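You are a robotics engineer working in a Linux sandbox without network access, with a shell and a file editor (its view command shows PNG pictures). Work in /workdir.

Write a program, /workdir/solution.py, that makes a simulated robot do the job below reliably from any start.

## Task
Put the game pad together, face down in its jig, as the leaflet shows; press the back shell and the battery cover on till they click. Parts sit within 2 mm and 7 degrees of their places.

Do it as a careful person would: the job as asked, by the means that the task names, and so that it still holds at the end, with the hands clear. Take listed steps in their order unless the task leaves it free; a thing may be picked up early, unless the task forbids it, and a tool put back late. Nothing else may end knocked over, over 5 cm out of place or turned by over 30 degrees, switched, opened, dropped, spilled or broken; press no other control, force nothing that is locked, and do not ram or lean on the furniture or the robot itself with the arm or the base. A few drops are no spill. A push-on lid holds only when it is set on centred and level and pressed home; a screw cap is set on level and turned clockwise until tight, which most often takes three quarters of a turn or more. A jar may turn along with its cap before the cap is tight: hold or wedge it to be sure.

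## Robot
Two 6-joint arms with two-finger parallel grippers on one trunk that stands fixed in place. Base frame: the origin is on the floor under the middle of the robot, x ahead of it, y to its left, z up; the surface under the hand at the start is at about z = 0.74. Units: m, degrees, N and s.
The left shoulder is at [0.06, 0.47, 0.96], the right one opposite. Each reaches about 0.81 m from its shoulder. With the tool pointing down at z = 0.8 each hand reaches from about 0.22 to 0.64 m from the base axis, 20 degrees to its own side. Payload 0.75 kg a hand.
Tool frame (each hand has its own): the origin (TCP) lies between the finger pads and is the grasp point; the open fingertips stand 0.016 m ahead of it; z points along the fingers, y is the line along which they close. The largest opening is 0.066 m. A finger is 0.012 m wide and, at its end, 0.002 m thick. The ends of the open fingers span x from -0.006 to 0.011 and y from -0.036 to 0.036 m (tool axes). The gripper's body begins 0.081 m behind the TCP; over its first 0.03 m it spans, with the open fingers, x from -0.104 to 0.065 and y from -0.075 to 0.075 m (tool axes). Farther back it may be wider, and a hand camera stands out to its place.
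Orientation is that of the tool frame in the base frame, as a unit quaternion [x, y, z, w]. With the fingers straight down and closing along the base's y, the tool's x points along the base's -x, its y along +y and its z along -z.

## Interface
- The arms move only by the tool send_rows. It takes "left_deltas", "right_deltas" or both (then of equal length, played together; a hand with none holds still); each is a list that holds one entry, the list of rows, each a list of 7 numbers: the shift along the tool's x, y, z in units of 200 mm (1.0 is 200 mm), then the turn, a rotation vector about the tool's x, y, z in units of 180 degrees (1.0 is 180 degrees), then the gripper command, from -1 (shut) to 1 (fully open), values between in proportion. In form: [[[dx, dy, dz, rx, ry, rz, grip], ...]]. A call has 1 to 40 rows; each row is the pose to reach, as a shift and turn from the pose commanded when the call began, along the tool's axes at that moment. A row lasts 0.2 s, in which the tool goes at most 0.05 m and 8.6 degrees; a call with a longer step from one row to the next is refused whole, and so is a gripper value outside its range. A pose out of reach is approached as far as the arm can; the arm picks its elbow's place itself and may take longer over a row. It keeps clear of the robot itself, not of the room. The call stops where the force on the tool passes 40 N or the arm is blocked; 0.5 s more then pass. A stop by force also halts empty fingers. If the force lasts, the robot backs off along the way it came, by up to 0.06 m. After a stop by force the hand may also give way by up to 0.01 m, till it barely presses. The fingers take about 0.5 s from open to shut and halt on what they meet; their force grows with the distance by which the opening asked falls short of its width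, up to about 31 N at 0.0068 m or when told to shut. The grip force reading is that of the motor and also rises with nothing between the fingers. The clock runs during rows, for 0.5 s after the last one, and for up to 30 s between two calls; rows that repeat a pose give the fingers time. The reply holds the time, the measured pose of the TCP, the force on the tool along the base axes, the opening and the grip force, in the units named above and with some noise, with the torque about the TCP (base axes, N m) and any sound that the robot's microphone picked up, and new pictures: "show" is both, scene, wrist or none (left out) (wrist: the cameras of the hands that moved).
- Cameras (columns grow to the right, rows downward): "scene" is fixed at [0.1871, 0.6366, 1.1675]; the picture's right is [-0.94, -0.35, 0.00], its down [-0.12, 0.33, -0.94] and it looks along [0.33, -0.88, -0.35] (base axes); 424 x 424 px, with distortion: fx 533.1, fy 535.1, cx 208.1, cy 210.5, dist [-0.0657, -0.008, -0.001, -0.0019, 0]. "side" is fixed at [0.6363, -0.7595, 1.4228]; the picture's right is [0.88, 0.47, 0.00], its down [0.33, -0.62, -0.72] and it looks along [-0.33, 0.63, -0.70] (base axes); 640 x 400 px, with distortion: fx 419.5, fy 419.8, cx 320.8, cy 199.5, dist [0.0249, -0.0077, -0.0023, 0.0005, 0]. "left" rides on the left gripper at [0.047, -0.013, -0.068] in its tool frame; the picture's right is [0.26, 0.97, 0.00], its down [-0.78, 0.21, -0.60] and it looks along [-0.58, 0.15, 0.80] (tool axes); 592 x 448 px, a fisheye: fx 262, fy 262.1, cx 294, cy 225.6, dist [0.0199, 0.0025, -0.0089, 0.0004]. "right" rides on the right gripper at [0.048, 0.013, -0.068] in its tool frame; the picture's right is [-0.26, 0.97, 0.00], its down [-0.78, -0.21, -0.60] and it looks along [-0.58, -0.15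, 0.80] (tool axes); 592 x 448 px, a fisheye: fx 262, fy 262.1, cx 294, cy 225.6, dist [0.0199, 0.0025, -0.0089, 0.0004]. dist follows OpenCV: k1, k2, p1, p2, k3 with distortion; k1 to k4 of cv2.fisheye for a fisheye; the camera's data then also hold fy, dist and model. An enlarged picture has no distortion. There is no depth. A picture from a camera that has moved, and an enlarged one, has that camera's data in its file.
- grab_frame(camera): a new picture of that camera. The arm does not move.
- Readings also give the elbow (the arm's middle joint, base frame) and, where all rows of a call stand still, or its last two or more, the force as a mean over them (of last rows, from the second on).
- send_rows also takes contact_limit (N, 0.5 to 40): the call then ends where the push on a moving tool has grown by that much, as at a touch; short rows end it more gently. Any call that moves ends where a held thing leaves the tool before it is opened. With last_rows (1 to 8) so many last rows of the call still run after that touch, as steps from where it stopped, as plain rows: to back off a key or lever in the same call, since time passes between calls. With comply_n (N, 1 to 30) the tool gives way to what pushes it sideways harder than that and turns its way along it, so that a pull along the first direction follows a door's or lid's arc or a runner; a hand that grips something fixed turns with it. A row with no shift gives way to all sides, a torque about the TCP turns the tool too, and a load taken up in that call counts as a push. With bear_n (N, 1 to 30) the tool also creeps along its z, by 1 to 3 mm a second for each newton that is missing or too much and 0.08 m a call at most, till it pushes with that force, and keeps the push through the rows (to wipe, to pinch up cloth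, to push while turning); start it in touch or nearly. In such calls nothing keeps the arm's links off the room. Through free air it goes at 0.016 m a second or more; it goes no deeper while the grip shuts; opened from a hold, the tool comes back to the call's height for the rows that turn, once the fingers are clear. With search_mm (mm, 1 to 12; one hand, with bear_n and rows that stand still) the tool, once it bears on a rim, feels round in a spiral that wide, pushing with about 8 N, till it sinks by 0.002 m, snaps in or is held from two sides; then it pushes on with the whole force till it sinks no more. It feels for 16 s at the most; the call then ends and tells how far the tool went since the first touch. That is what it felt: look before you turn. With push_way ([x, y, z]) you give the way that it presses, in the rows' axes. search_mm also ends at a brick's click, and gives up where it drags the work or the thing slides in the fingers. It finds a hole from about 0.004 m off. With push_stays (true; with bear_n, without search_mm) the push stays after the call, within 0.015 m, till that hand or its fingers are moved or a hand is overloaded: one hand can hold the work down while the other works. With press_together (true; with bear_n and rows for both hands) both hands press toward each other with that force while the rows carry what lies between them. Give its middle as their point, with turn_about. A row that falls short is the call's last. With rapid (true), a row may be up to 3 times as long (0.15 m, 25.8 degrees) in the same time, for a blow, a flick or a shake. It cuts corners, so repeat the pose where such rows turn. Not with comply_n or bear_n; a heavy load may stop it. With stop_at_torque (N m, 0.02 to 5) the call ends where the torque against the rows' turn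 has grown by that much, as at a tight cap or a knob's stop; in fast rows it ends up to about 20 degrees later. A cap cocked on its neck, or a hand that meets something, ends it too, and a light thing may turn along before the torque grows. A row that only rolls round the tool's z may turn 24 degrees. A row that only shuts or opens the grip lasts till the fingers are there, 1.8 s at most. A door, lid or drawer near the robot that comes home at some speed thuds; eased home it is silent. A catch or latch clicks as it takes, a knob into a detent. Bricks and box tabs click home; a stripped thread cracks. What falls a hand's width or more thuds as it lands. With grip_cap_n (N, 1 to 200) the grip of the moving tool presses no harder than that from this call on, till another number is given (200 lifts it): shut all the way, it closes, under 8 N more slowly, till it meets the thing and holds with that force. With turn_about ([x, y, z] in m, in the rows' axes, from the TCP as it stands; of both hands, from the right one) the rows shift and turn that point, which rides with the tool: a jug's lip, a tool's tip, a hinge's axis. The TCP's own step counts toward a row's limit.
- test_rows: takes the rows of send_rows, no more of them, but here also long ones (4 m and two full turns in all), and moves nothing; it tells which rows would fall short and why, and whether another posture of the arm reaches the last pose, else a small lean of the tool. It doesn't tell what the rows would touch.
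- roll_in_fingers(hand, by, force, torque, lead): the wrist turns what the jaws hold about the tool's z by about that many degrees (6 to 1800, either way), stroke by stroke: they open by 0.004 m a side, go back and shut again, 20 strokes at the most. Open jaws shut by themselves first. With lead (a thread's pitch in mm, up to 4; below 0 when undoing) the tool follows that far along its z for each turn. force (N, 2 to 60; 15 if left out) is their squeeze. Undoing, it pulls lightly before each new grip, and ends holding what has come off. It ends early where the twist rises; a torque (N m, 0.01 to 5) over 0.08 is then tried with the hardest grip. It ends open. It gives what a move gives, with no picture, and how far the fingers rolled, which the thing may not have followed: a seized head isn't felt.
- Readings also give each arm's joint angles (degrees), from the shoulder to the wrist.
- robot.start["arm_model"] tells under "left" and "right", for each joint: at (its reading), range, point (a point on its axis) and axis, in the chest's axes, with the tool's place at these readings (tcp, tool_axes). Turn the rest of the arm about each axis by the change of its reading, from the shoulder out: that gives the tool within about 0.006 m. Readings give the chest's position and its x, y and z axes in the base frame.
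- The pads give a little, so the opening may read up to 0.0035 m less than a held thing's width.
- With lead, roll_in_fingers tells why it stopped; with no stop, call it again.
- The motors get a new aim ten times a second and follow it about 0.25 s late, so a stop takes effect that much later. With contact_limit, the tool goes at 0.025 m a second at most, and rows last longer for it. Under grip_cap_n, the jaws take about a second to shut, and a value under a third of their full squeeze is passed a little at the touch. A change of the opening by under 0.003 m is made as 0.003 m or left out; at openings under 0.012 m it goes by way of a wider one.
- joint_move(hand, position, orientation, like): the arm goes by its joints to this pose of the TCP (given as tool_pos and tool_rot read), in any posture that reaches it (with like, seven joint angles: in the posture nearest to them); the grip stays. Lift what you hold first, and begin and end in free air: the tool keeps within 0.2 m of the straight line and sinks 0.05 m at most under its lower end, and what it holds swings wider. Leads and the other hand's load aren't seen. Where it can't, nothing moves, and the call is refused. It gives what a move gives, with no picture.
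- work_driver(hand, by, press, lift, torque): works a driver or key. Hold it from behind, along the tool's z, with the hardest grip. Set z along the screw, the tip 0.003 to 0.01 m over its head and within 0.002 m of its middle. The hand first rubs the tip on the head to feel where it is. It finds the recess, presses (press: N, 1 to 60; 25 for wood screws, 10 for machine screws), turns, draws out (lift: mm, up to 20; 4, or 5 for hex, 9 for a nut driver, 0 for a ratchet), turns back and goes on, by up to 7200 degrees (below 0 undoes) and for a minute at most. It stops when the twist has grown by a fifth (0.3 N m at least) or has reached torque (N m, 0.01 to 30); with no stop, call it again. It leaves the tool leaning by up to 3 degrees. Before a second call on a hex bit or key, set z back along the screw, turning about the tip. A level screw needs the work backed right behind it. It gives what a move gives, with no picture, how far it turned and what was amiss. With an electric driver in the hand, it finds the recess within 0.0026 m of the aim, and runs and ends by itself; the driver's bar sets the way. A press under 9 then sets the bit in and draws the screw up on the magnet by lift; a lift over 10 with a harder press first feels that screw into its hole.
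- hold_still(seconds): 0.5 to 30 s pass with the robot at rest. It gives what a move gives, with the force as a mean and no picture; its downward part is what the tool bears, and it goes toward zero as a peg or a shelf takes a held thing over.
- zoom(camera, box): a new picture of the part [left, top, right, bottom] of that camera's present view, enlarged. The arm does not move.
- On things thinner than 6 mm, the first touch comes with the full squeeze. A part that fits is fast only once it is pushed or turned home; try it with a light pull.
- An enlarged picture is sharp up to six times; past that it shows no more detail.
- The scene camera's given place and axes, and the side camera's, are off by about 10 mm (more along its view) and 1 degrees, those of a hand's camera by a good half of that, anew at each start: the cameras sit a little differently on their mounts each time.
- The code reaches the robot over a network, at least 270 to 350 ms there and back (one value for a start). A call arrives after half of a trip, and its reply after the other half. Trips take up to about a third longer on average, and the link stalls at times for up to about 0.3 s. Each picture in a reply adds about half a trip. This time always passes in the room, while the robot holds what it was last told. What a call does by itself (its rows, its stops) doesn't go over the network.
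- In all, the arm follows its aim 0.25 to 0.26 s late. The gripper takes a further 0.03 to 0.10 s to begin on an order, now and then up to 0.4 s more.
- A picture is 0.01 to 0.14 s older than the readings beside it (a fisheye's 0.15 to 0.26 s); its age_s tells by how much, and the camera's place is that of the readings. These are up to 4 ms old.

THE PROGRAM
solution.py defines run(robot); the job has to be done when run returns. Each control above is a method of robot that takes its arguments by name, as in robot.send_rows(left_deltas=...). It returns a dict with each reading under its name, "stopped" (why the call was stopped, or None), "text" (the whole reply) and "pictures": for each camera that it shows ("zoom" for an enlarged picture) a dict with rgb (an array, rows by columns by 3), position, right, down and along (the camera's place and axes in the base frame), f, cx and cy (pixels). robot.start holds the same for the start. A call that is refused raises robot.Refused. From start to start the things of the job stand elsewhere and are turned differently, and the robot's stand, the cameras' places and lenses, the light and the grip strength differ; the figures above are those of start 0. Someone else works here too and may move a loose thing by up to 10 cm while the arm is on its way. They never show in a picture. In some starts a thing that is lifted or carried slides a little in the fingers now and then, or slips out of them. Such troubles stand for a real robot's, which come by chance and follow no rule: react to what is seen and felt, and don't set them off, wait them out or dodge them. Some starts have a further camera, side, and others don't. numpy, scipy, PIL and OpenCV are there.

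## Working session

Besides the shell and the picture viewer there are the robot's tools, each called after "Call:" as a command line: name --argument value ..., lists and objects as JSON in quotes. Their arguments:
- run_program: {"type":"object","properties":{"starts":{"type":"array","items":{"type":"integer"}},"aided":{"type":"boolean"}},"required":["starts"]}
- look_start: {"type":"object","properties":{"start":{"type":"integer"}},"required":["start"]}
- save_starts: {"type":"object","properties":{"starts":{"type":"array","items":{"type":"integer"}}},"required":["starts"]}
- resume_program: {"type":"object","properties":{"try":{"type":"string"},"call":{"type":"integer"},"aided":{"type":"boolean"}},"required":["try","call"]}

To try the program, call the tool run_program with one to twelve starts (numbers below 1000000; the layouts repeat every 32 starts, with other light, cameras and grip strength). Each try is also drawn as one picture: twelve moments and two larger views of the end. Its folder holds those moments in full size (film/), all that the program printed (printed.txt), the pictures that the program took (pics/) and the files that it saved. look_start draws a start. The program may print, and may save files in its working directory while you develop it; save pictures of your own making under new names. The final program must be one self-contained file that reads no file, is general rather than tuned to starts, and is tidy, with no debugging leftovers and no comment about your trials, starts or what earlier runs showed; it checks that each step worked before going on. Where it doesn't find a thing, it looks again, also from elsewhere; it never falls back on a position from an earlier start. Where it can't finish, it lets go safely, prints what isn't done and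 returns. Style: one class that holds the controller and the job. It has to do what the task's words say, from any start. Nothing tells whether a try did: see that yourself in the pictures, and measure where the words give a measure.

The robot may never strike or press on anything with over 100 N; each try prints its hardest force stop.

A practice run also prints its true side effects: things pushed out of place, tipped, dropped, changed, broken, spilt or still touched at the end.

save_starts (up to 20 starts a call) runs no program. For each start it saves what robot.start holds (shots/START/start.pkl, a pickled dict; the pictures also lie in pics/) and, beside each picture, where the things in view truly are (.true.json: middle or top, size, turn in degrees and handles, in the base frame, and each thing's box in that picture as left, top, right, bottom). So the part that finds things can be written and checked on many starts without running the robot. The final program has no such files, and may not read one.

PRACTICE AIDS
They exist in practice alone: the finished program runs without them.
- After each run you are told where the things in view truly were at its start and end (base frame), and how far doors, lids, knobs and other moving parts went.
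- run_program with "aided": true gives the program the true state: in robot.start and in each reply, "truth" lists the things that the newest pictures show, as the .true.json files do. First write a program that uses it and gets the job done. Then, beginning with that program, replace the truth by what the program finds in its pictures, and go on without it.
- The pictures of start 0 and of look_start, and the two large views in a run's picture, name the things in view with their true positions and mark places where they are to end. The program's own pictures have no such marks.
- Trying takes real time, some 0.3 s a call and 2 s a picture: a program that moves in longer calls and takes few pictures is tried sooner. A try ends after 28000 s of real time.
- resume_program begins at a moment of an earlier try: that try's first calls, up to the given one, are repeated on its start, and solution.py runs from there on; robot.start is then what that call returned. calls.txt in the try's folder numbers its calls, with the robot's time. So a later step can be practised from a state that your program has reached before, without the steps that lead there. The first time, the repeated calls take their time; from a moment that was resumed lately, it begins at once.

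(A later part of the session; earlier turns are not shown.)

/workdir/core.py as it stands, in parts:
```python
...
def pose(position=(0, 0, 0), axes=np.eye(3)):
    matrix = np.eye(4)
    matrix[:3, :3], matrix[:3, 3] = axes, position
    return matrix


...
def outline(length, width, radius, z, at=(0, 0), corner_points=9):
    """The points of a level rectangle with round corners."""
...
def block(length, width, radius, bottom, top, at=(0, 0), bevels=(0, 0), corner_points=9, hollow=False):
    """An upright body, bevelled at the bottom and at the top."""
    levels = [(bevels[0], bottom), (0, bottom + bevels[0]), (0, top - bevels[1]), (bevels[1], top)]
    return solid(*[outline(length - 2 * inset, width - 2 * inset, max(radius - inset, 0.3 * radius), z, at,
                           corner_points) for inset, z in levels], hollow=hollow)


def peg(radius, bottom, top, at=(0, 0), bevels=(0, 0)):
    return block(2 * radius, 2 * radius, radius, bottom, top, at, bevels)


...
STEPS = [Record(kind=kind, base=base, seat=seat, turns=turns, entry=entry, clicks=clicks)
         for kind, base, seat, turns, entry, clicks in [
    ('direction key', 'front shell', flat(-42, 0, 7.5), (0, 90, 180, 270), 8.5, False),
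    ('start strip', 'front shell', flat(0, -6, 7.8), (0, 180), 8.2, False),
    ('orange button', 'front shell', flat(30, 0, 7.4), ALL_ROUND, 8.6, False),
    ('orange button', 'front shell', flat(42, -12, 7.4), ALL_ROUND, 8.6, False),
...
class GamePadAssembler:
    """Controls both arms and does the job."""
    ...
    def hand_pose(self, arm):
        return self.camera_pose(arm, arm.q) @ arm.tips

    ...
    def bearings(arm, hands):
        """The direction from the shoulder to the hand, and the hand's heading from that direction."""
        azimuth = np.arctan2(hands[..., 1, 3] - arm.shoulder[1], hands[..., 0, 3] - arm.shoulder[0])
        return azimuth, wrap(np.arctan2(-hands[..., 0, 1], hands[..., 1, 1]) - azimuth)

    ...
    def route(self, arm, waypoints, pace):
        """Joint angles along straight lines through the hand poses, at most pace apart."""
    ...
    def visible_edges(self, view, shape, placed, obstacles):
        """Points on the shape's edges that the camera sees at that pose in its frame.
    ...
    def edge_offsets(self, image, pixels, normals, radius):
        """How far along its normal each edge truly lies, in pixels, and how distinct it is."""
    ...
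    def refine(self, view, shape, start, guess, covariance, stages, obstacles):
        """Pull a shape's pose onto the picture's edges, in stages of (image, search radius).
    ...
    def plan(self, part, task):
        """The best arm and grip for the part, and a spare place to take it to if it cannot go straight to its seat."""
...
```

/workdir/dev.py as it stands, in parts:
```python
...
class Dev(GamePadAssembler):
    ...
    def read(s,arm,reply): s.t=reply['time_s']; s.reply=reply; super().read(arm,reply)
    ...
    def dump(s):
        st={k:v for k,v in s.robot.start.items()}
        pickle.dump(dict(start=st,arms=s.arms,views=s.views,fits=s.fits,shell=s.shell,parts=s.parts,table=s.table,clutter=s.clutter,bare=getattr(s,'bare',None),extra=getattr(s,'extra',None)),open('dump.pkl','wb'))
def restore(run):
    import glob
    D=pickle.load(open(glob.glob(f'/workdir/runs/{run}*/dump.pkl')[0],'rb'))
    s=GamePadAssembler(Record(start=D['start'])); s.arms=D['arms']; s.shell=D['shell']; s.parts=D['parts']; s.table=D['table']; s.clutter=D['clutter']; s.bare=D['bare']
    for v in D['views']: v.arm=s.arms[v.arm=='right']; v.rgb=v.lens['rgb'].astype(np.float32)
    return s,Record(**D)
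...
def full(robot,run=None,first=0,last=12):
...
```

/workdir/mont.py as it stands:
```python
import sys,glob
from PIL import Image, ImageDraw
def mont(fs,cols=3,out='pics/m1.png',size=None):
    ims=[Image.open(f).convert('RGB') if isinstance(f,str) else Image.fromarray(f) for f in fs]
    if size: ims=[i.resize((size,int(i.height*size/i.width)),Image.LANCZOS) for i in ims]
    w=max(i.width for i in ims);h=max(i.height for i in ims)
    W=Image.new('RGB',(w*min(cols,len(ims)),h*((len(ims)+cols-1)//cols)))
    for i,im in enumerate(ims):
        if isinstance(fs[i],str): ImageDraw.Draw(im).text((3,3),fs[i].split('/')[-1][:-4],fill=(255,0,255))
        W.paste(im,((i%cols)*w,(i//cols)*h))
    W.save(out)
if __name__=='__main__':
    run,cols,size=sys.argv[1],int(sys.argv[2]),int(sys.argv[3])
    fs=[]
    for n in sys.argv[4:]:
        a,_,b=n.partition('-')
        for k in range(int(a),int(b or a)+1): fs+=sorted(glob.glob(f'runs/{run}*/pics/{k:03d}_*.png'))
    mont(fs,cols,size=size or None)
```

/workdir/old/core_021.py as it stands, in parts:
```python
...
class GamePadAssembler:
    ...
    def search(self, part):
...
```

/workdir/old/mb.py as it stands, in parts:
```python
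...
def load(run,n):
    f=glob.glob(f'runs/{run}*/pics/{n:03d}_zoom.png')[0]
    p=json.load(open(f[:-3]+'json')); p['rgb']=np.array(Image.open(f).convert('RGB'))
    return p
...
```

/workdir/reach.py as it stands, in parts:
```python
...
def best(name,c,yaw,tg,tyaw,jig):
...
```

View /workdir/pics/m1.png

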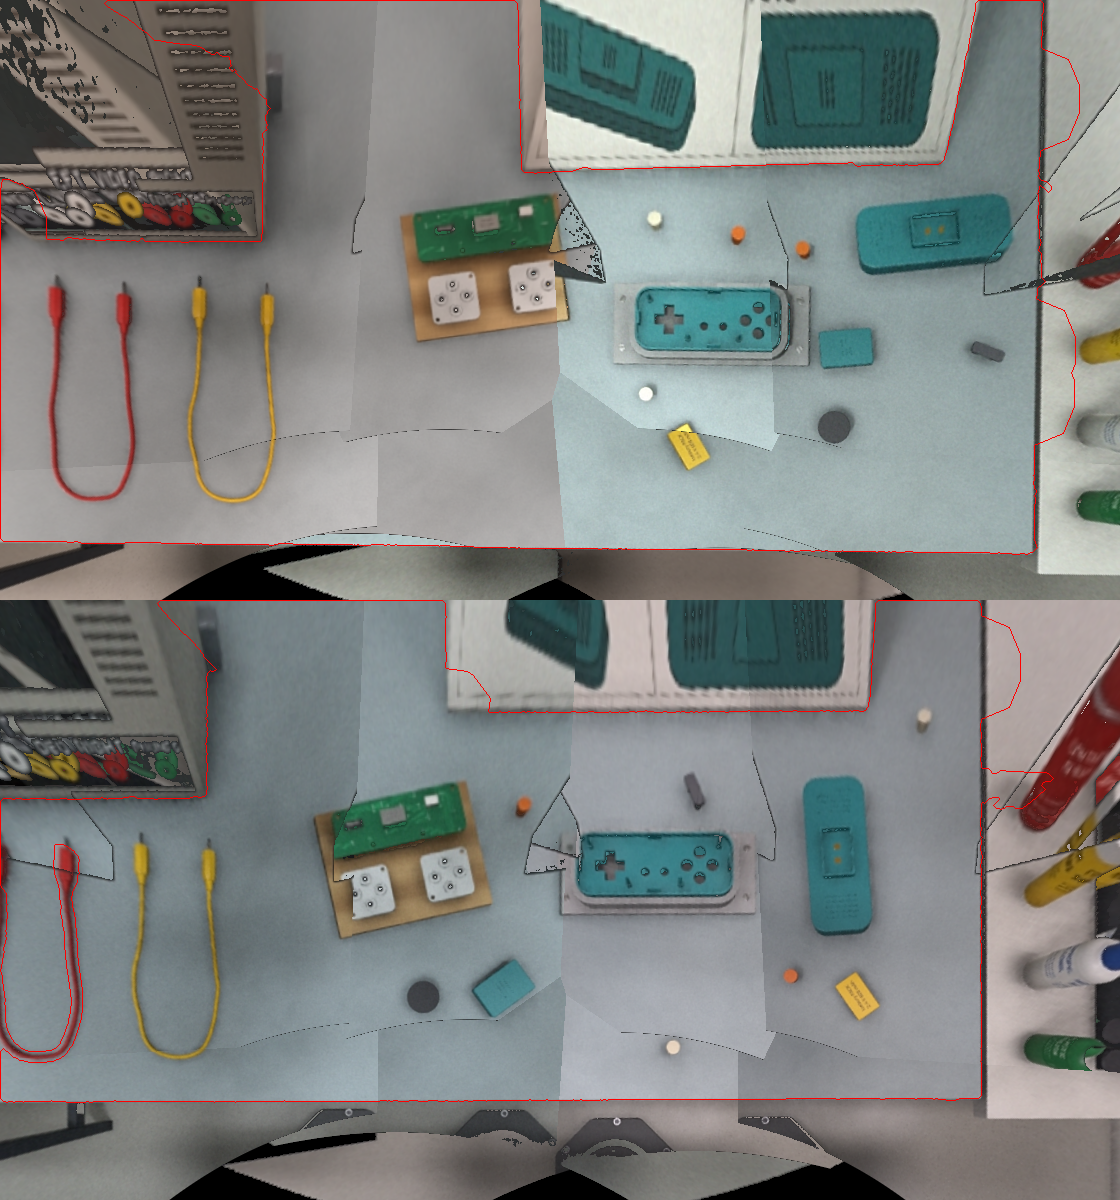

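```bash
cd /workdir && awk '/===== 11 /,0' runs/026_start2/log.txt | grep -vE "  mv|  cr" | cut -c1-135 | (head -22; echo ...; tail -22)
```

```text
 729.7 ===== 11 cover call 327
 729.7 PLAN cover [591.3 -317.8 739.6 y-15.5 t0.0] right c2.8 w34 l5 tilt25 off [3. 0.] 
 738.3 fit156 v105 cover m1.00 t1.00 d [-0.55 -0.47  0.46] [-0.06  0.01  0.55]
 738.3 EXAMINE True [590.7 -318.1 740.1 y-15.0 t0.1]
 738.3 PLAN cover [590.7 -318.1 740.1 y-15.0 t0.1] right c2.8 w34 l5 tilt25 off [3. 0.] 
 741.4 fit157 v106 cover m0.98 t1.00 d [-0.02  0.23  0.18] [0.06 0.03 0.05]
 747.5 SET_GRIP 0 -> 34.0 11.7
 749.8 fit158 v107 cover m0.97 t1.00 d [0.29 0.01 0.03] [ 0.07 -0.1  -0.18]
 749.8 HELD True 34.0 chg [-0.26 -0.01  0.09  0.01 -0.1   0.2 ] [275.0 110.8 15.1 y74.4 t0.5]
 749.8 PICK_UP True
 749.8 BEST_SEAT [0.0 0.0 13.7 y0.0 t0.0]
 757.4 fit159 v108 cover m0.75 t0.65 d [-0.36 -0.43 -0.87] [ 0.55 -1.07 -0.05]
 757.4 fit160 v108 cover m0.78 t0.67 d [ 0.19 -0.22 -0.2 ] [ 0.9  -1.58 -0.03]
 757.4 fit161 v108 cover m0.77 t0.84 d [ 0.69 -0.59  1.41] [-0.04  0.9   0.22]
 757.4 fit162 v108 cover m0.77 t0.79 d [ 0.08  0.   -0.64] [ 0.36 -0.75  0.42]
 757.4 fit163 v108 cover m0.84 t0.70 d [ 0.24 -0.15 -0.07] [ 0.54  0.68 -0.14]
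 757.4 fit164 v108 cover m0.79 t0.90 d [ 0.34 -0.21  0.19] [-0.03  1.49  0.98]
 757.4 fit165 v108 cover m0.80 t0.70 d [1.45 0.29 2.86] [ 1.11 -2.63  0.69]
 757.4 HELD True 34.0 chg [-0.25 -0.21  6.22 -0.43  0.68  0.35] [1.1 3.8 42.7 y179.5 t0.6]
 757.4 fit166 v108 back shell m0.95 t0.95 d [-0.16 -0.49 -0.27] [ 0.02  0.04 -0.26]
 778.8 PROBE 4 [1.56 2.33 6.  ] [-1.33 -0.61  0.9 ] 
 780.6 fit167 v109 cover m0.82 t0.84 d [-1.18  0.14  1.88] [0.44 3.02 0.98]
...
 944.2 PROBE 4 [-0.51  1.32 -2.4 ] [ 0.3  -0.11 -0.27] stir4
 944.2 fit226 v118 cover m0.70 t0.96 d [ 0.79 -0.33 -0.66] [ 0.1  -1.94  0.47]
 944.2 fit227 v118 cover m0.81 t0.96 d [ 0.55 -0.25 -0.06] [ 0.1  -0.51  0.52]
 944.2 fit228 v118 cover m0.93 t0.74 d [-0.31  0.07  0.04] [0.06 1.76 0.23]
 944.2 HELD True 34.0 chg [ 0.01  0.05 -0.18 -0.19 16.77 -0.13] [0.4 0.1 31.5 y179.8 t16.6]
 944.2 INSERT True
 949.3 fit229 v119 back shell m0.94 t0.99 d [-0.   -0.47  0.08] [ 0.06 -0.06 -0.26]
 949.3 fit230 v119 cover m0.89 t0.91 d [-0.64 -2.1   2.15] [ 1.35 -0.35  0.08]
 949.3 fit231 v119 cover m0.88 t0.96 d [-0.69  0.04  0.24] [-0.32 -1.09 -0.36]
 949.3 SEATING True [-0.64 -2.1   2.15  1.35 -0.35  0.08]
 961.2 BEAR 20 [-3.8, -3.7, 24.2] [-3.46, -3.51, 16.81] [487.44 -37.52 783.5 ] aim [-3.05 -3.1  23.08]
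 965.9 PRESS right 20
 965.9 fit232 v120 back shell m0.91 t1.00 d [ 0.06 -0.05  0.13] [ 0.09 -0.03 -0.32]
 965.9 fit233 v120 cover m0.89 t0.93 d [ 0.81 -1.69  0.6 ] [ 2.02 -0.63  0.45]
 965.9 fit234 v120 cover m0.81 t0.92 d [ 0.44  1.27 -0.85] [ 2.19  0.12 -0.02]
 965.9 SEATING True [ 0.81 -1.69  0.6   2.02 -0.63  0.45]
 973.2 BEAR 23 [-7.5, -7.7, 27.7] [-4.14, -4.24, 17.0] [488.69 -35.37 783.61] aim [-4.71 -4.12 27.12]
 978.0 PRESS right 23
 978.0 fit235 v121 back shell m0.92 t1.00 d [-0.6   0.27  1.41] [-0.12 -0.19 -0.19]
 978.0 fit236 v121 cover m0.87 t0.93 d [ 1.47 -2.31  0.  ] [ 3.64 -0.64  0.33]
 978.0 fit237 v121 cover m0.88 t0.93 d [ 0.21 -0.49  0.36] [ 0.73 -0.62  0.33]
 978.0 SEATING False
```

```bash
cd /workdir && awk '/===== 11 /,0' runs/026_start5/log.txt | grep -vE "  mv" | cut -c1-135; awk '/===== 10 /,0' runs/026_start7/log.txt | grep -vE "  mv|  cr|SURVEY" | cut -c1-135 | tail -26
```

```text
 739.5 ===== 11 cover call 337
 739.5 PLAN cover [479.5 -277.5 739.8 y-3.6 t0.0] right c1.3 w34 l5 tilt15 off [2. 0.] 
 744.1 fit149 v103 cover m1.00 t1.00 d [-0.07  1.13 -0.81] [-0.13  0.28 -0.04]
 744.1 EXAMINE True [479.5 -276.3 739.0 y-3.6 t0.3]
 744.1 PLAN cover [479.5 -276.3 739.0 y-3.6 t0.3] right c1.3 w34 l5 tilt15 off [2. 0.] 
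 747.1 fit150 v104 cover m0.99 t1.00 d [-0.1   0.09 -0.06] [-0.08  0.09  0.  ]
 751.5   cr 4 [0.01 0.32 0.95] [-0.34 -0.01  0.33] 
 753.1 SET_GRIP 0 -> 34.2 9.8
 755.4 fit151 v105 cover m1.00 t1.00 d [-0.23 -0.08  0.14] [ 0.1   0.07 -0.11]
 755.4 HELD True 33.9 chg [ 0.18 -0.09 -0.19 -0.06  0.07  0.13] [178.6 2.4 15.1 y85.4 t0.2]
 755.4 PICK_UP True
 755.4 BEST_SEAT [0.0 0.0 13.7 y0.0 t0.0]
 762.6 fit152 v106 cover m0.65 t0.85 d [1.79 0.22 0.84] [ 2.04 -7.94 -0.58]
 762.6 fit153 v106 cover m0.67 t0.84 d [ 1.83  0.06 -0.54] [ 0.98 -0.31  0.68]
 762.6 fit154 v106 cover m0.62 t0.77 d [-0.19  0.05 -0.22] [-0.33 -0.93  0.51]
 762.6 fit155 v106 cover m0.73 t0.98 d [-0.84  0.22  1.03] [4.34 1.96 1.  ]
 762.6 fit156 v106 cover m0.65 t1.00 d [-0.92  0.13  1.09] [1.27 3.04 1.03]
 762.6 fit157 v106 cover m0.60 t0.88 d [ 1.33  0.1  -0.37] [ 0.5  -1.66  0.81]
 762.6 fit158 v106 cover m0.76 t0.81 d [ 0.36  0.18 -0.44] [ 3.51  1.19 -0.27]
 762.6 HELD True 33.9 chg [ -0.61  -0.26   0.34  -3.54 -28.79   0.28] [-2.7 2.7 46.5 y179.7 t28.8]
 762.6 fit159 v106 back shell m0.94 t1.00 d [ 0.05 -0.26 -0.28] [-0.01 -0.15  0.16]
 769.8   cr 4 [0.81 1.96 2.72] [ 0.26 -0.3  -0.19] 
 771.8   cr 4 [0.42 1.08 1.3 ] [ 0.23  0.09 -0.  ] 
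 773.5   cr 4 [-0.25  0.8  -1.22] [ 0.5   0.39 -0.14] 
 775.1   cr 3 [-0.31  0.35 -1.09] [0.62 0.52 0.22] 
 777.6 PROBE 4 [-0.16  1.28  0.36] [0.73 0.57 0.11] 
 779.4 fit160 v107 cover m0.54 t0.99 d [0.11 0.09 0.19] [-1.34  4.26 -1.85]
 779.4 fit161 v107 cover m0.66 t0.98 d [2.59 0.54 0.84] [ 0.17  1.64 -1.99]
 779.4 fit162 v107 cover m0.54 t1.00 d [-0.12  0.12  0.52] [-0.93  1.68 -0.66]
 779.4 fit163 v107 cover m0.62 t0.99 d [ 0.11 -0.08 -0.75] [ 1.62  2.7  -1.21]
 779.4 fit164 v107 cover m0.51 t0.81 d [ 3.58 -0.15 -0.35] [-0.74  0.88  0.33]
 779.4 fit165 v107 cover m0.52 t0.80 d [ 2.19 -0.1   1.  ] [-2.05  1.77  0.77]
 779.4 fit166 v107 cover m0.65 t0.99 d [-0.17 -0.49  0.3 ] [ 0.01  1.33 -1.14]
 779.4 HELD False 33.9 chg [-0. -0. -0.  0.  0. -0.] [-1.4 0.9 33.4 y-179.8 t0.5]
 779.4 INSERT True
 785.0 fit167 v108 back shell m0.99 t1.00 d [ 0.08 -0.23 -0.02] [ 0.01 -0.01  0.22]
 785.0 fit168 v108 cover m0.59 t1.00 d [ 1.5  -1.01 -0.68] [ 2.66 -1.32  0.43]
 785.0 fit169 v108 cover m0.57 t1.00 d [ 0.35 -0.25 -1.  ] [ 2.82 -1.01  0.32]
 785.0 SEATING False
 666.0 PLAN battery [572.4 -27.4 740.1 y64.1 t0.2] right c8.1 w25 l4.5 tilt40 off [4. 0.] 
 669.6 fit131 v98 battery m0.94 t1.00 d [ 0.16 -0.03 -0.65] [ 0.07 -0.15  0.19]
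 674.1 SET_GRIP 0 -> 24.1 15.5
 676.5 fit132 v99 battery m0.94 t1.00 d [0.38 0.01 1.18] [-0.44  0.21  0.08]
 676.5 HELD True 24.1 chg [-1.06  0.06 -0.63  0.28  0.21 -0.35] [-28.0 95.2 15.3 y155.1 t0.5]
 676.5 PICK_UP True
 676.5 BEST_SEAT [0.0 0.0 13.9 y0.0 t0.0]
 680.4 fit133 v100 battery m1.00 t1.00 d [-0.04 -0.05 -0.18] [ 0.2   0.09 -0.03]
 680.4 HELD True 24.1 chg [ 0.14 -0.08  0.12 -0.13  0.09  0.16] [1.0 0.4 43.5 y-179.9 t0.2]
 680.4 fit134 v100 back shell m0.92 t0.86 d [ 0.79 -0.23 -0.17] [-0.09  0.   -0.  ]
 687.3 PROBE 4 [0.64 0.93 3.03] [-0.04 -0.8  -0.34] 
 689.1 fit135 v101 battery m1.00 t1.00 d [-0.18  0.1   0.1 ] [0.12 0.09 0.07]
 689.1 HELD True 24.1 chg [ 0.07  0.09 -0.18 -0.14  0.09  0.02] [-0.2 2.0 43.5 y-179.9 t0.1]
 689.1 fit136 v101 back shell m0.95 t0.99 d [ 0.4  -0.53 -0.25] [-0.14 -0.01  0.12]
 699.4 PROBE 4 [0.5  2.73 2.92] [-0.22 -0.33  0.45] stir2
 701.4 fit137 v102 battery m1.00 t1.00 d [ 0.1  -0.11  0.11] [-0.36  0.24 -0.03]
 701.4 HELD True 24.1 chg [-0.15 -0.08  0.01  0.29  0.24 -0.21] [0.0 0.1 40.9 y179.9 t0.5]
 701.4 fit138 v102 back shell m0.95 t0.72 d [ 0.91 -0.97  0.25] [-0.09 -0.17 -0.11]
 711.2 PROBE 4 [-0.02  2.61  0.65] [ 0.37 -0.02 -0.74] stir4
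 711.2 fit139 v103 battery m0.97 t1.00 d [0.61 0.16 0.66] [ 0.7  -6.22  0.02]
 711.2 HELD True 24.1 chg [-0.58  0.08 -0.8  -0.54 -6.22  0.41] [-4.1 0.7 35.6 y-179.7 t6.4]
 711.2 INSERT True
 715.8 fit140 v104 back shell m0.88 t0.85 d [ 0.61 -0.51 -0.16] [-0.06 -0.03 -0.05]
 715.8 fit141 v104 battery m0.79 t0.80 d [-1.11 -0.31  1.73] [-1.2  -0.19 -1.1 ]
 715.8 fit142 v104 battery m0.99 t1.00 d [-0.08  0.12 -0.1 ] [-0.15  0.05 -0.03]
 715.8 SEATING False
```

```bash
cd /workdir && python3 - <<'E'
from mont import mont
fs=[f'runs/026_start2/f/{k:03d}.jpg' for k in (158,159,163,228,230,233)]+[f'runs/026_start5/f/{k:03d}.jpg' for k in (151,152,158)]+[f'runs/026_start7/f/{k:03d}.jpg' for k in (133,138,142)]
mont(fs,3,size=520)
E
```

```text
(no output)
```

View /workdir/pics/m1.png

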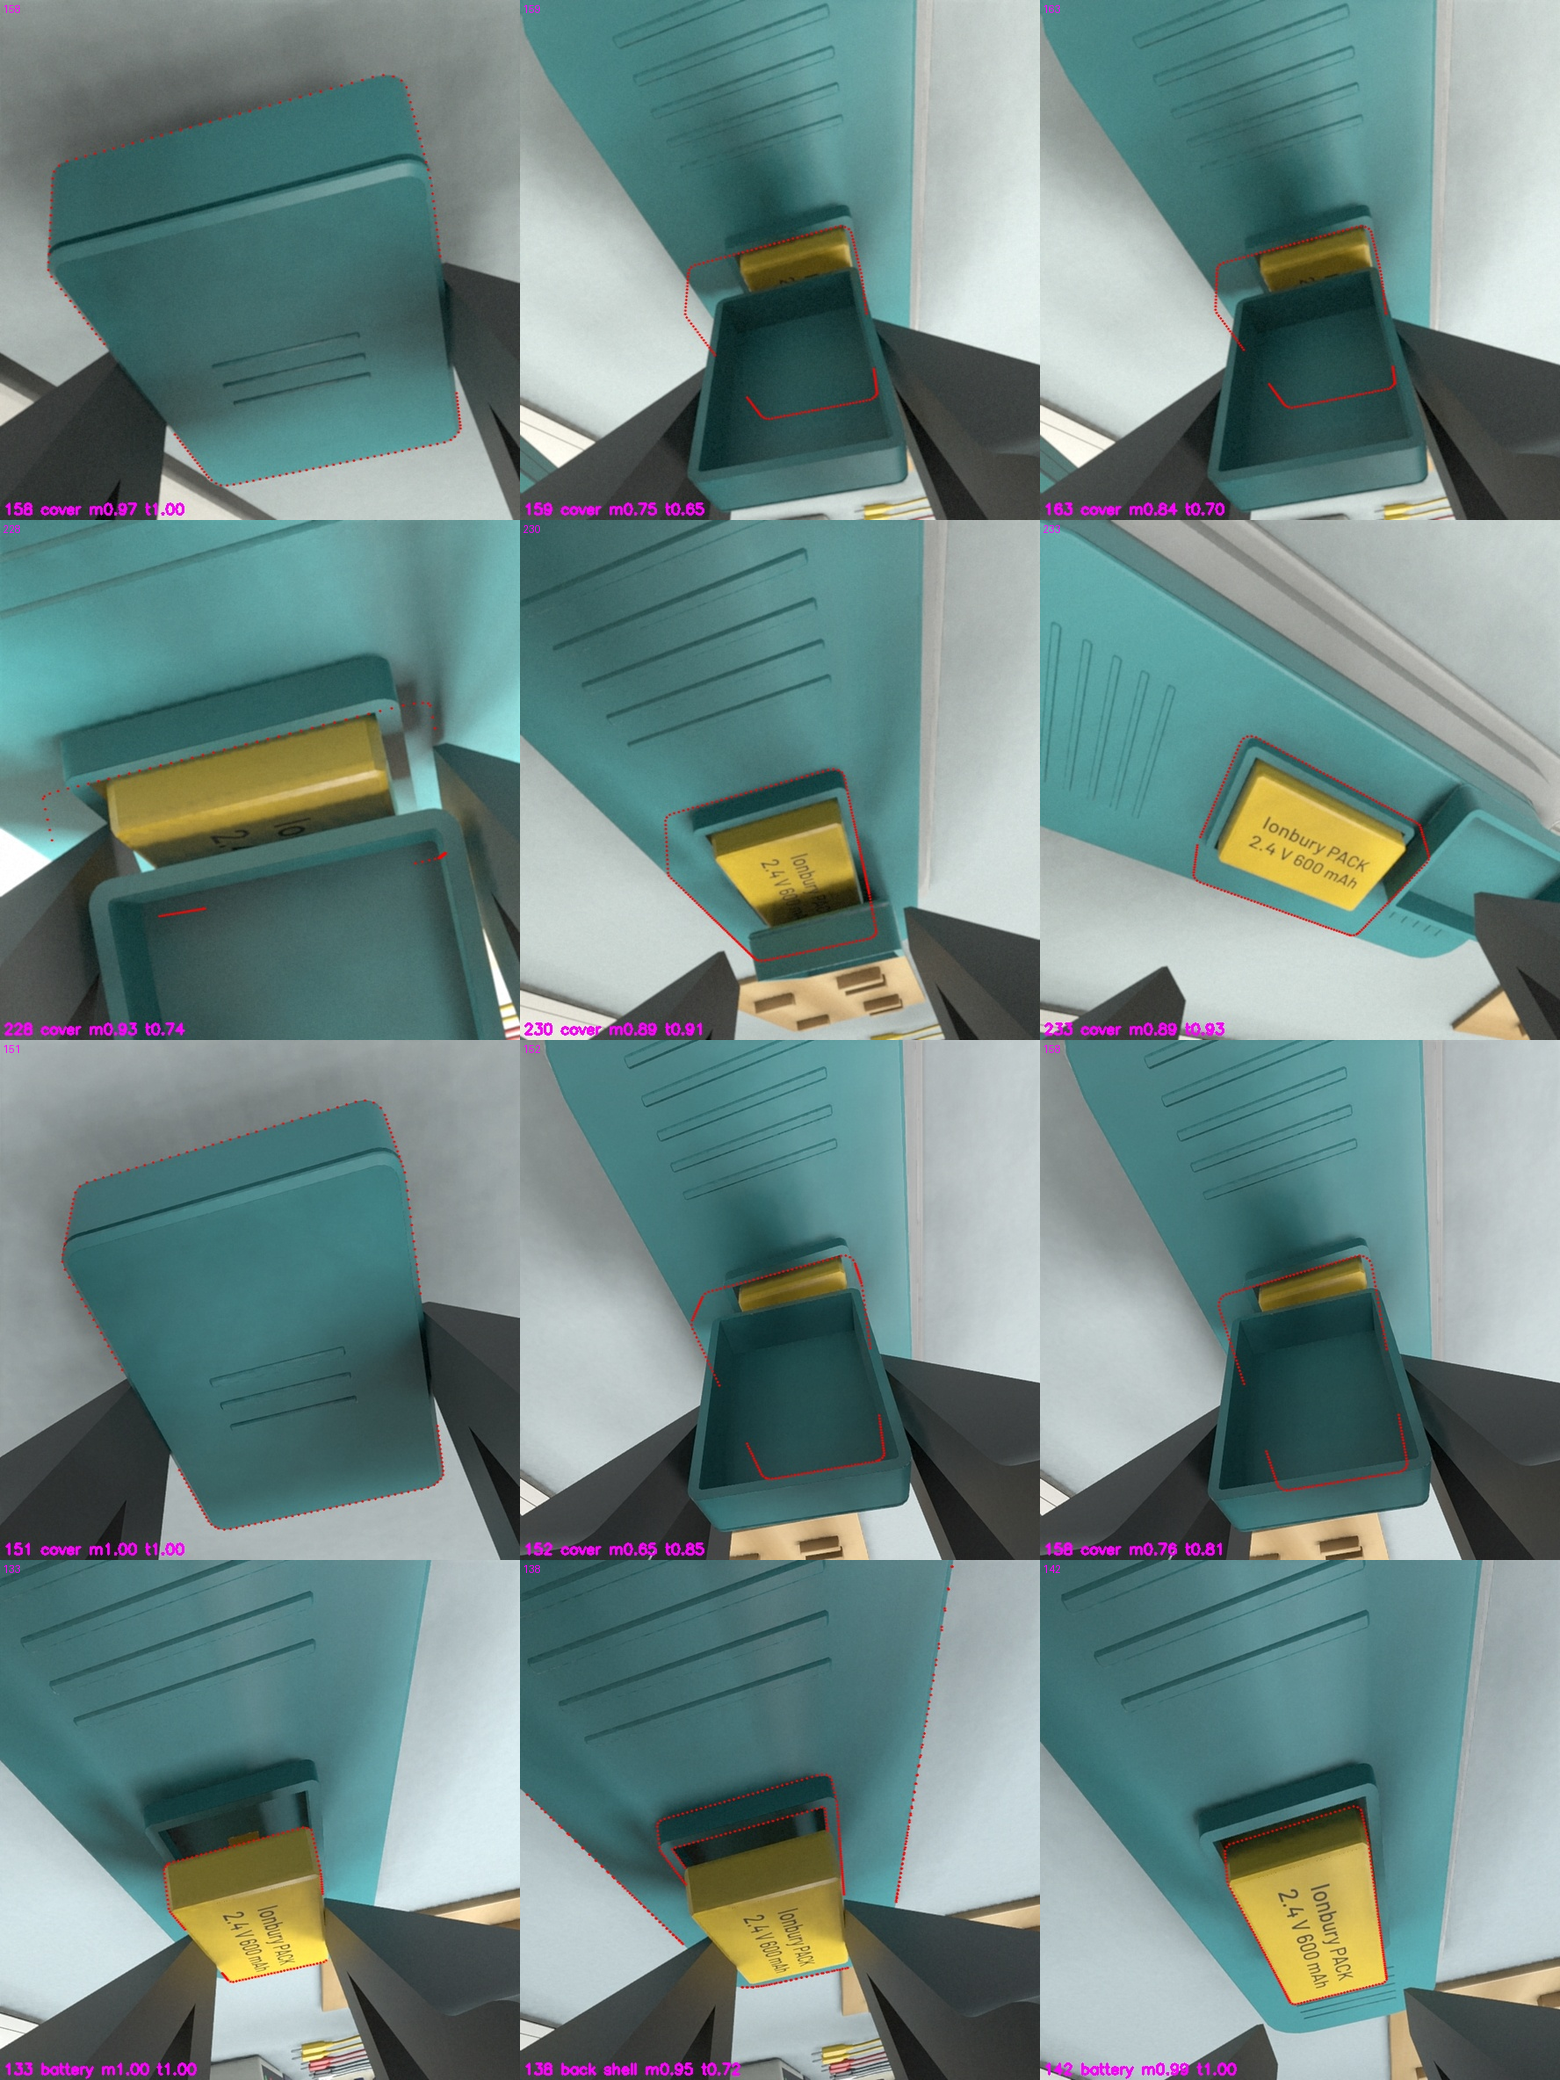

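```bash
cd /workdir && python3 - <<'E'
from dev import *
s,D=restore('026_start4')
a=s.arms[0]; print(np.degrees(a.limits).T, '\n',np.degrees(a.q), np.degrees(a.zero)); print(a.axes); print(a.points)
part=[p for p in s.parts if p.kind=='direction key'][0]
s.fitted=[]
p=s.plan(part,STEPS[0]); h=part.pose@p.grip.hand
print(np.degrees(s.bearings(a,h)),np.degrees(s.bearings(a,s.hand_pose(a))))
a.limits=a.limits*3
print(np.degrees(s.route(a,[h],35))[::3])
E
```

```text
[[-175. -104.    2. -175. -105. -175.]
 [ 175.   70.  178.  175.  126.  175.]] 
 [  32.64   36.41   93.44   42.31   62.93 -123.99] [53.25 23.52 71.11  0.06 86.22 53.13]
[[ 0.    0.   -1.  ]
 [ 0.8   0.6   0.  ]
 [ 0.8   0.6   0.  ]
 [-0.6   0.8   0.08]
 [ 0.8   0.6  -0.  ]
 [ 0.01 -0.01  1.  ]]
[[  60.1  469.9  912. ]
 [  60.1  469.9  960. ]
 [ 164.4  330.2 1211.3]
 [ 283.7  170.5 1195.1]
 [ 343.3   90.6 1187.1]
 [ 342.3   91.8 1082.3]]
[-47.93  64.79] [-48.43 -86.57]
[[  32.64   36.41   93.44   42.31   62.93 -123.99]
 [  32.48   35.66   95.14   43.58   60.89 -122.85]
 [  32.21   33.54  100.     47.52   54.85 -119.68]
 [  32.5    30.45  107.28   54.64   45.08 -115.28]
 [  34.38   27.13  115.54   66.38   32.29 -111.17]
 [  38.85   24.67  122.58   86.89   17.83 -111.54]
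 [  43.28   24.04  125.4   115.62    8.64 -124.88]
 [  45.76   24.1   126.04  147.72    5.27 -148.96]
 [  47.27   24.28  126.09  178.34    4.97 -174.77]
 [  48.89   24.53  126.03  208.      5.43 -199.24]
 [  50.72   24.93  125.71  235.75    7.41 -221.06]
 [  54.05   26.1   124.16  261.6    13.14 -235.66]
 [  58.36   28.63  120.04  283.93   22.79 -241.41]
 [  61.24   31.91  114.09  298.4    32.57 -240.79]
 [  62.41   34.51  109.18  306.33   39.35 -238.99]
 [  62.75   35.82  106.68  309.65   42.55 -237.9 ]]
```

```bash
cd /workdir && cat > st1.py <<'E'
import re,glob,sys,numpy as np
np.set_printoptions(linewidth=200,suppress=True,precision=2)
A={};B={};C={}
for f in sorted(sum([glob.glob(f'runs/{r}*/log.txt') for r in sys.argv[1:]],[])):
    kind=None; prev=''; held=None;tilt=0;seat=None
    for l in open(f):
        if '=====' in l: kind=' '.join(l.split()[3:-2]).split()[-1]
        m=re.search(r'tilt(\d+)',l)
        if m: tilt=int(m[1])
        m=re.search(r'HELD True \S+ chg \[(.*?)\] \[(\S+) (\S+) (\S+) y(\S+) t(\S+)\]',l)
        if m: held=np.array(m[1].split(),float); at=np.array(m.groups()[1:],float)
        m=re.search(r'BEST_SEAT \[(\S+) (\S+)',l)
        if m: seat=np.array(m.groups(),float)
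        if 'PICK_UP True' in l: A.setdefault(kind,[]).append(held)
        if 'INSERT True' in l: B.setdefault(kind,[]).append(np.r_[at[:2]-seat,at[2],at[4],tilt])
        m=re.search(r'SEATING True \[(.*?)\]',l)
        if m: C.setdefault(kind,[]).append(np.array(m[1].split(),float))
for k in A:
    a,b,c=np.array(A[k]),np.array(B[k]),np.array(C[k])
    print(k,len(a),'pick',np.median(a,0)[[0,2,4]],a.std(0)[[0,2,4]],'| engaged',np.median(b,0),b.std(0)[:4],'| seat z',np.percentile(c[:,2],[10,50,90]),'xy',c[:,:2].std(0))
print(np.array(B['battery']))
E
python3 st1.py 026; grep -h -B8 -A3 "PRESS right None" runs/026_start11/log.txt | grep -E "SEATING|PROBE" | head
```

```text
key 12 pick [-0.05 -0.23 -0.16] [0.23 0.28 0.21] | engaged [ 0.   0.2 10.3  0.4 25. ] [0.34 0.58 1.12 0.72] | seat z [-0.23 -0.2  -0.07] xy [0.25 0.26]
strip 11 pick [-0.78 -1.32 -0.15] [0.3  0.54 0.13] | engaged [ 0.05  1.2  11.65  1.4  25.  ] [0.33 0.78 1.2  0.61] | seat z [0.31 0.41 0.69] xy [0.17 0.19]
button 40 pick [-0.09  0.26 -0.08] [0.36 0.2  0.5 ] | engaged [-0.15  0.1   9.35  0.8  20.  ] [0.47 0.63 0.74 0.75] | seat z [-0.01  0.23  1.52] xy [0.3  0.34]
rubber 26 pick [-0.18 -0.17  0.02] [0.42 0.32 0.12] | engaged [ 0.05  0.   19.6   0.2  32.5 ] [0.5  0.65 2.16 0.13] | seat z [-0.1   0.04  0.24] xy [0.38 0.33]
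board 10 pick [-0.29  0.12 -0.12] [0.38 0.42 0.2 ] | engaged [ 0.1  0.3 23.2  0.4 40. ] [0.43 0.92 0.74 0.26] | seat z [-0.09  0.21  0.84] xy [0.61 0.29]
shell 10 pick [-0.03  0.04 -0.04] [0.4  0.14 0.15] | engaged [ 0.1  0.3 20.4  0.2 20. ] [0.36 0.39 0.36 0.09] | seat z [-0.39  0.56  1.17] xy [0.37 0.45]
battery 10 pick [ 0.08 -0.04 -0.03] [0.54 0.6  0.58] | engaged [-0.1  0.4 34.4  1.5 35. ] [1.35 0.6  0.74 2.26] | seat z [-0.02  0.45  0.72] xy [0.46 0.37]
cover 8 pick [ 0.08 -0.17  0.08] [0.43 0.17 0.19] | engaged [-0.1   0.15 34.3   0.85 32.5 ] [0.92 0.94 4.26 9.86] | seat z [0.28 0.8  2.12] xy [0.59 0.69]
[[-0.1  0.4 34.5  3.1 15. ]
 [-0.3 -0.5 34.8  1.1 35. ]
 [ 0.3 -0.8 34.4  5.8 15. ]
 [-0.1  0.  33.7  1.1 40. ]
 [ 0.9  0.1 33.3  0.  35. ]
 [-0.2  0.9 33.6  4.4 15. ]
 [ 0.2  0.8 33.4  0.3 40. ]
 [-4.1  0.7 35.6  6.4 40. ]
 [-0.7  1.  34.9  1.5 25. ]]
 379.1 SEATING True [-0.22 -0.65  1.75 -1.36 -4.22 -0.54]
 388.6 PROBE 4 [1.27 1.05 2.44] [ 0.17 -0.29  0.34] 
 392.2 SEATING True [-0.21  0.02  1.64  2.4  -4.4  -0.44]
 400.2 PROBE 4 [1.   0.63 2.53] [ 0.17 -0.37 -0.1 ] 
 404.0 SEATING True [-0.19  0.39  1.57  3.82 -3.95 -0.43]
 412.2 PROBE 4 [1.73 0.73 2.58] [ 0.   -0.33  0.05] 
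 415.9 SEATING True [-0.18  0.62  1.51  5.93 -3.88 -0.28]
 424.0 PROBE 4 [0.81 0.31 2.53] [ 0.07 -0.34  0.13] 
 427.6 SEATING True [-0.21  0.7   1.5   7.31 -4.    0.04]
 435.9 PROBE 4 [-0.08  1.11  1.41] [-0.23 -0.14  0.06] 
```

```bash
cd /workdir && grep -B3 "SEATING True" runs/026_start11/log.txt | awk '$1>378 && $1<405' | grep button | cut -c1-110; grep -A2 "SET_GRIP 0 " runs/026_start11/log.txt runs/026_start12/log.txt runs/026_start10/log.txt| grep strip | cut -c1-140
```

```text
 379.1 fit78 v57 button m1.00 t0.86 d [-0.19 -0.6   1.71] [-1.25 -4.25 -0.28]
 379.1 fit79 v57 button m1.00 t0.86 d [ 0.1  -0.36  0.04] [-1.96 -3.99 -0.17]
 392.2 fit81 v58 button m1.00 t1.00 d [-0.18  0.05  1.58] [ 2.47 -4.33  0.14]
 392.2 fit82 v58 button m1.00 t1.00 d [-0.18  0.54  0.04] [ 3.74 -0.13 -0.11]
 404.0 fit84 v59 button m1.00 t1.00 d [-0.22  0.36  1.59] [ 3.64 -3.84 -0.2 ]
 404.0 fit85 v59 button m1.00 t1.00 d [ 0.22  0.55 -0.04] [ 1.47  0.45 -0.03]
runs/026_start11/log.txt- 209.7 fit34 v34 strip m0.84 t1.00 d [-0.62  0.13  2.67] [ 0.25  3.28 -0.32]
runs/026_start12/log.txt- 179.9 fit27 v32 strip m0.97 t1.00 d [-0.24 -0.05  1.44] [-0.    1.55 -0.05]
runs/026_start10/log.txt- 195.3 fit29 v33 strip m0.98 t1.00 d [0.71 0.03 2.57] [-0.11 -3.61  0.1 ]
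```

```bash
cd /workdir && python3 - <<'E'
from mont import mont
import cv2
fs=[cv2.imread(f'runs/026_start11/f/{k:03d}.jpg')[150:450,150:450,::-1].copy() for k in (78,81,84)]+[f'runs/026_start11/f/034.jpg','runs/026_start12/f/027.jpg','runs/026_start10/f/029.jpg']
mont(fs,3,size=600)
E
```

```text
(no output)
```

View /workdir/pics/m1.png

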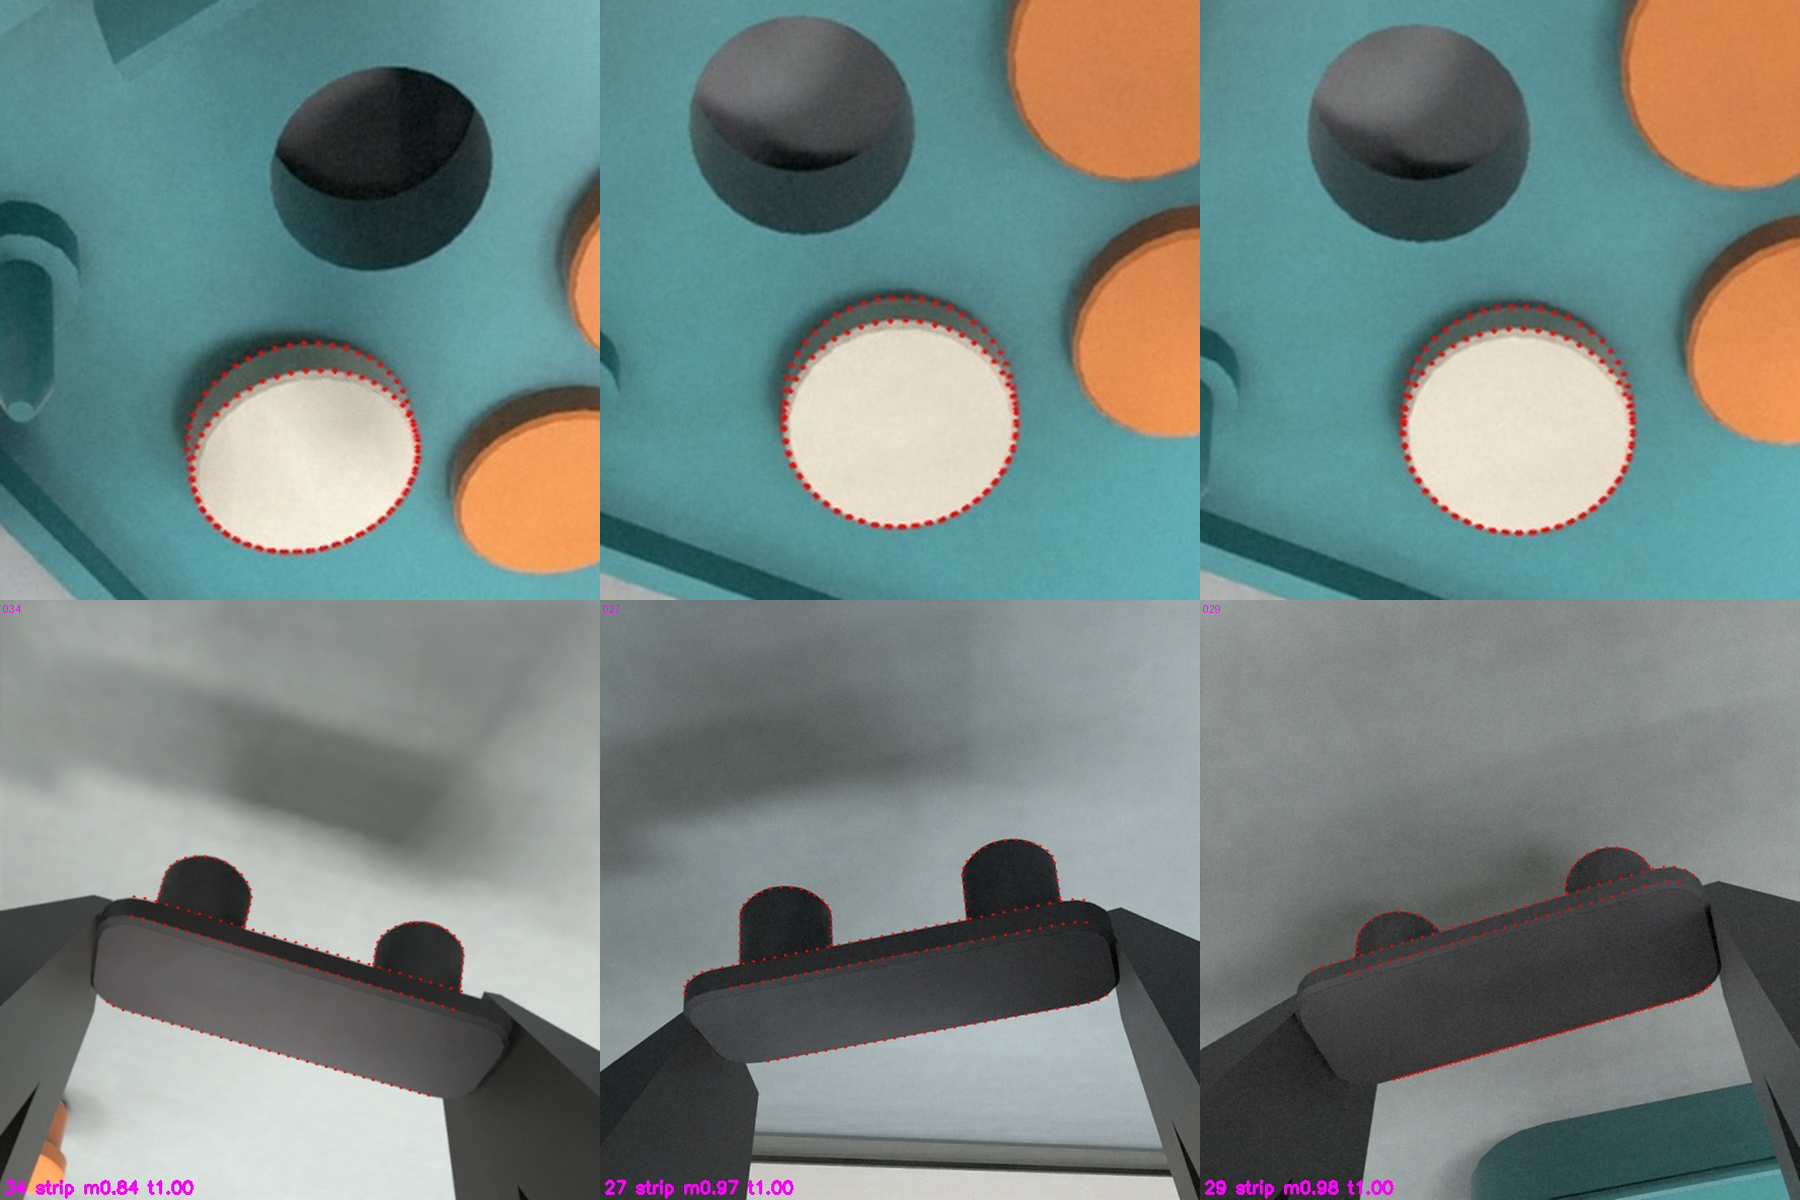

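```bash
cd /workdir && cat > t11.py <<'E'
from dev import *
import os
if not os.path.exists('old/strip.pkl'):
    V=[]
    for st in (2,5,6,7,9,10,11,12,13,15):
        s,D=restore(f'026_start{st}')
        fs=[f for f in D.fits if f.name=='strip' and f.r.match>.8]
        held=[f for f in fs if 28<D.views[f.n].opening<33]; i=[k for k,f in enumerate(fs) if f is held[0]][0]
        for f,tag in ((fs[i-1],'table'),(held[0],'held')):
            v=D.views[f.n]; V.append((tag,v,f))
    pickle.dump((s.robot.start,V),open('old/strip.pkl','wb'))
start,V=pickle.load(open('old/strip.pkl','rb')); s=GamePadAssembler(Record(start=start))
def shape(w=10.85,b=8.2,t=10.4,r=3.55,pb=.6,bb=0,tb=.3,x=9,L=31.9,cr=3):
    return Record(size=(32,11,10.4),marks=[],creases=[outline(L,w,cr,t-tb)],solids=[block(L,w,cr,b,t,bevels=(bb,tb))]+[peg(r,0,b,(k*x,0),bevels=(pb,0)) for k in(-1,1)])
def resid(p):
    sh=shape(**p); out=[];D=[]
    for tag,v,f in V:
        im=v.__dict__.setdefault('im',cv2.GaussianBlur(np.sqrt(v.rgb/v.rgb.mean()*30000),(0,0),.8))
        r=s.refine(v,sh,f.r.pose,f.guess,f.cov,[(im,x) for x in (.8,.5,.35,.3,.3)],f.obstacles)
        pts,px,nr,ty=s.visible_edges(v,sh,r.pose,f.obstacles); sc=v.lens['f']/r.pose[2,3]
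        off,st=s.edge_offsets(im,px,nr,np.full(len(px),.5*sc))
        out.append(np.average(np.minimum(np.abs(off/sc),.3),weights=st+1e-6)); D.append(norm(r.pose[:3,3])-norm(f.guess[:3,3]))
    return np.mean(out),np.mean(D[1::2]),np.std(D[1::2]),np.mean(D[::2])
p=dict(w=10.85,b=8.2,t=10.4,r=3.55,pb=.6,bb=0.01,tb=.3,x=9,L=31.9,cr=3); best=resid(p); print(best)
for st in (.25,.12,.06):
  for k in p:
    if k=='x': continue
    for sg in (1,-1):
        while True:
            q={**p,k:max(p[k]+sg*st*(3 if k=='cr' else 1),.01)}; r=resid(q)
            if r[0]<best[0]-2e-4: p,best=q,r
            else: break
  print({k:round(v,2) for k,v in p.items()},np.round(best,3))
E
time python3 t11.py; grep -A12 "start key strip" shots/0/pics/*side*.true.json | tr -d ' \n' | cut -c1-300
```

```text
(np.float64(0.17196634303568353), np.float64(0.0), np.float64(0.0), np.float64(0.0))
{'w': 10.35, 'b': 7.7, 't': 10.65, 'r': 3.8, 'pb': 0.35, 'bb': 0.01, 'tb': 0.3, 'x': 9, 'L': 32.15, 'cr': 4.5} [0.16 0.   0.   0.  ]
{'w': 10.23, 'b': 7.7, 't': 10.53, 'r': 3.8, 'pb': 0.35, 'bb': 0.01, 'tb': 0.18, 'x': 9, 'L': 32.03, 'cr': 4.5} [0.15 0.   0.   0.  ]
{'w': 10.23, 'b': 7.7, 't': 10.47, 'r': 3.8, 'pb': 0.35, 'bb': 0.01, 'tb': 0.18, 'x': 9, 'L': 32.03, 'cr': 4.5} [0.15 0.   0.   0.  ]
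{"time_s":0.0,"things":[{"name":"orangepadbutton","centre":[0.443,-0.268,0.746],"size":[0.013,0.013,0.012],"yaw":130.0,"tilt":0,"foot_top_z":[0.74,0.751],"box":[344,250,351,258]},{"name":"creampadbutton","centre":[0.396,-0.19,0.746],"size":[0.013,0.013,0.012],"yaw":77.0,"tilt":0,"foot_top_z":[0.74,0
real	0m12.477s
user	0m10.042s
sys	0m2.297s
```

```bash
cd /workdir && cat > t11b.py <<'E'
exec(open('t11.py').read().split('p=dict(w=')[0])
for tag,v,f in V[:4]:
    print(tag,f.r.pose[:3,3],f.guess[:3,3],len(s.visible_edges(v,shape(),f.r.pose,f.obstacles)[0]),len(s.visible_edges(v,SHAPES['strip'],f.r.pose,f.obstacles)[0]))
E
python3 t11b.py
```

```text
table [601.2   85.43 739.73] [  6.74 -37.33 104.96] 0 0
held [598.24  83.72 755.38] [  4.82 -26.79 102.49] 0 0
table [ 597.98 -124.09  739.1 ] [ -0.86 -31.73  95.4 ] 0 0
held [ 597.52 -125.4   755.95] [  0.18 -23.49  91.5 ] 0 0
```

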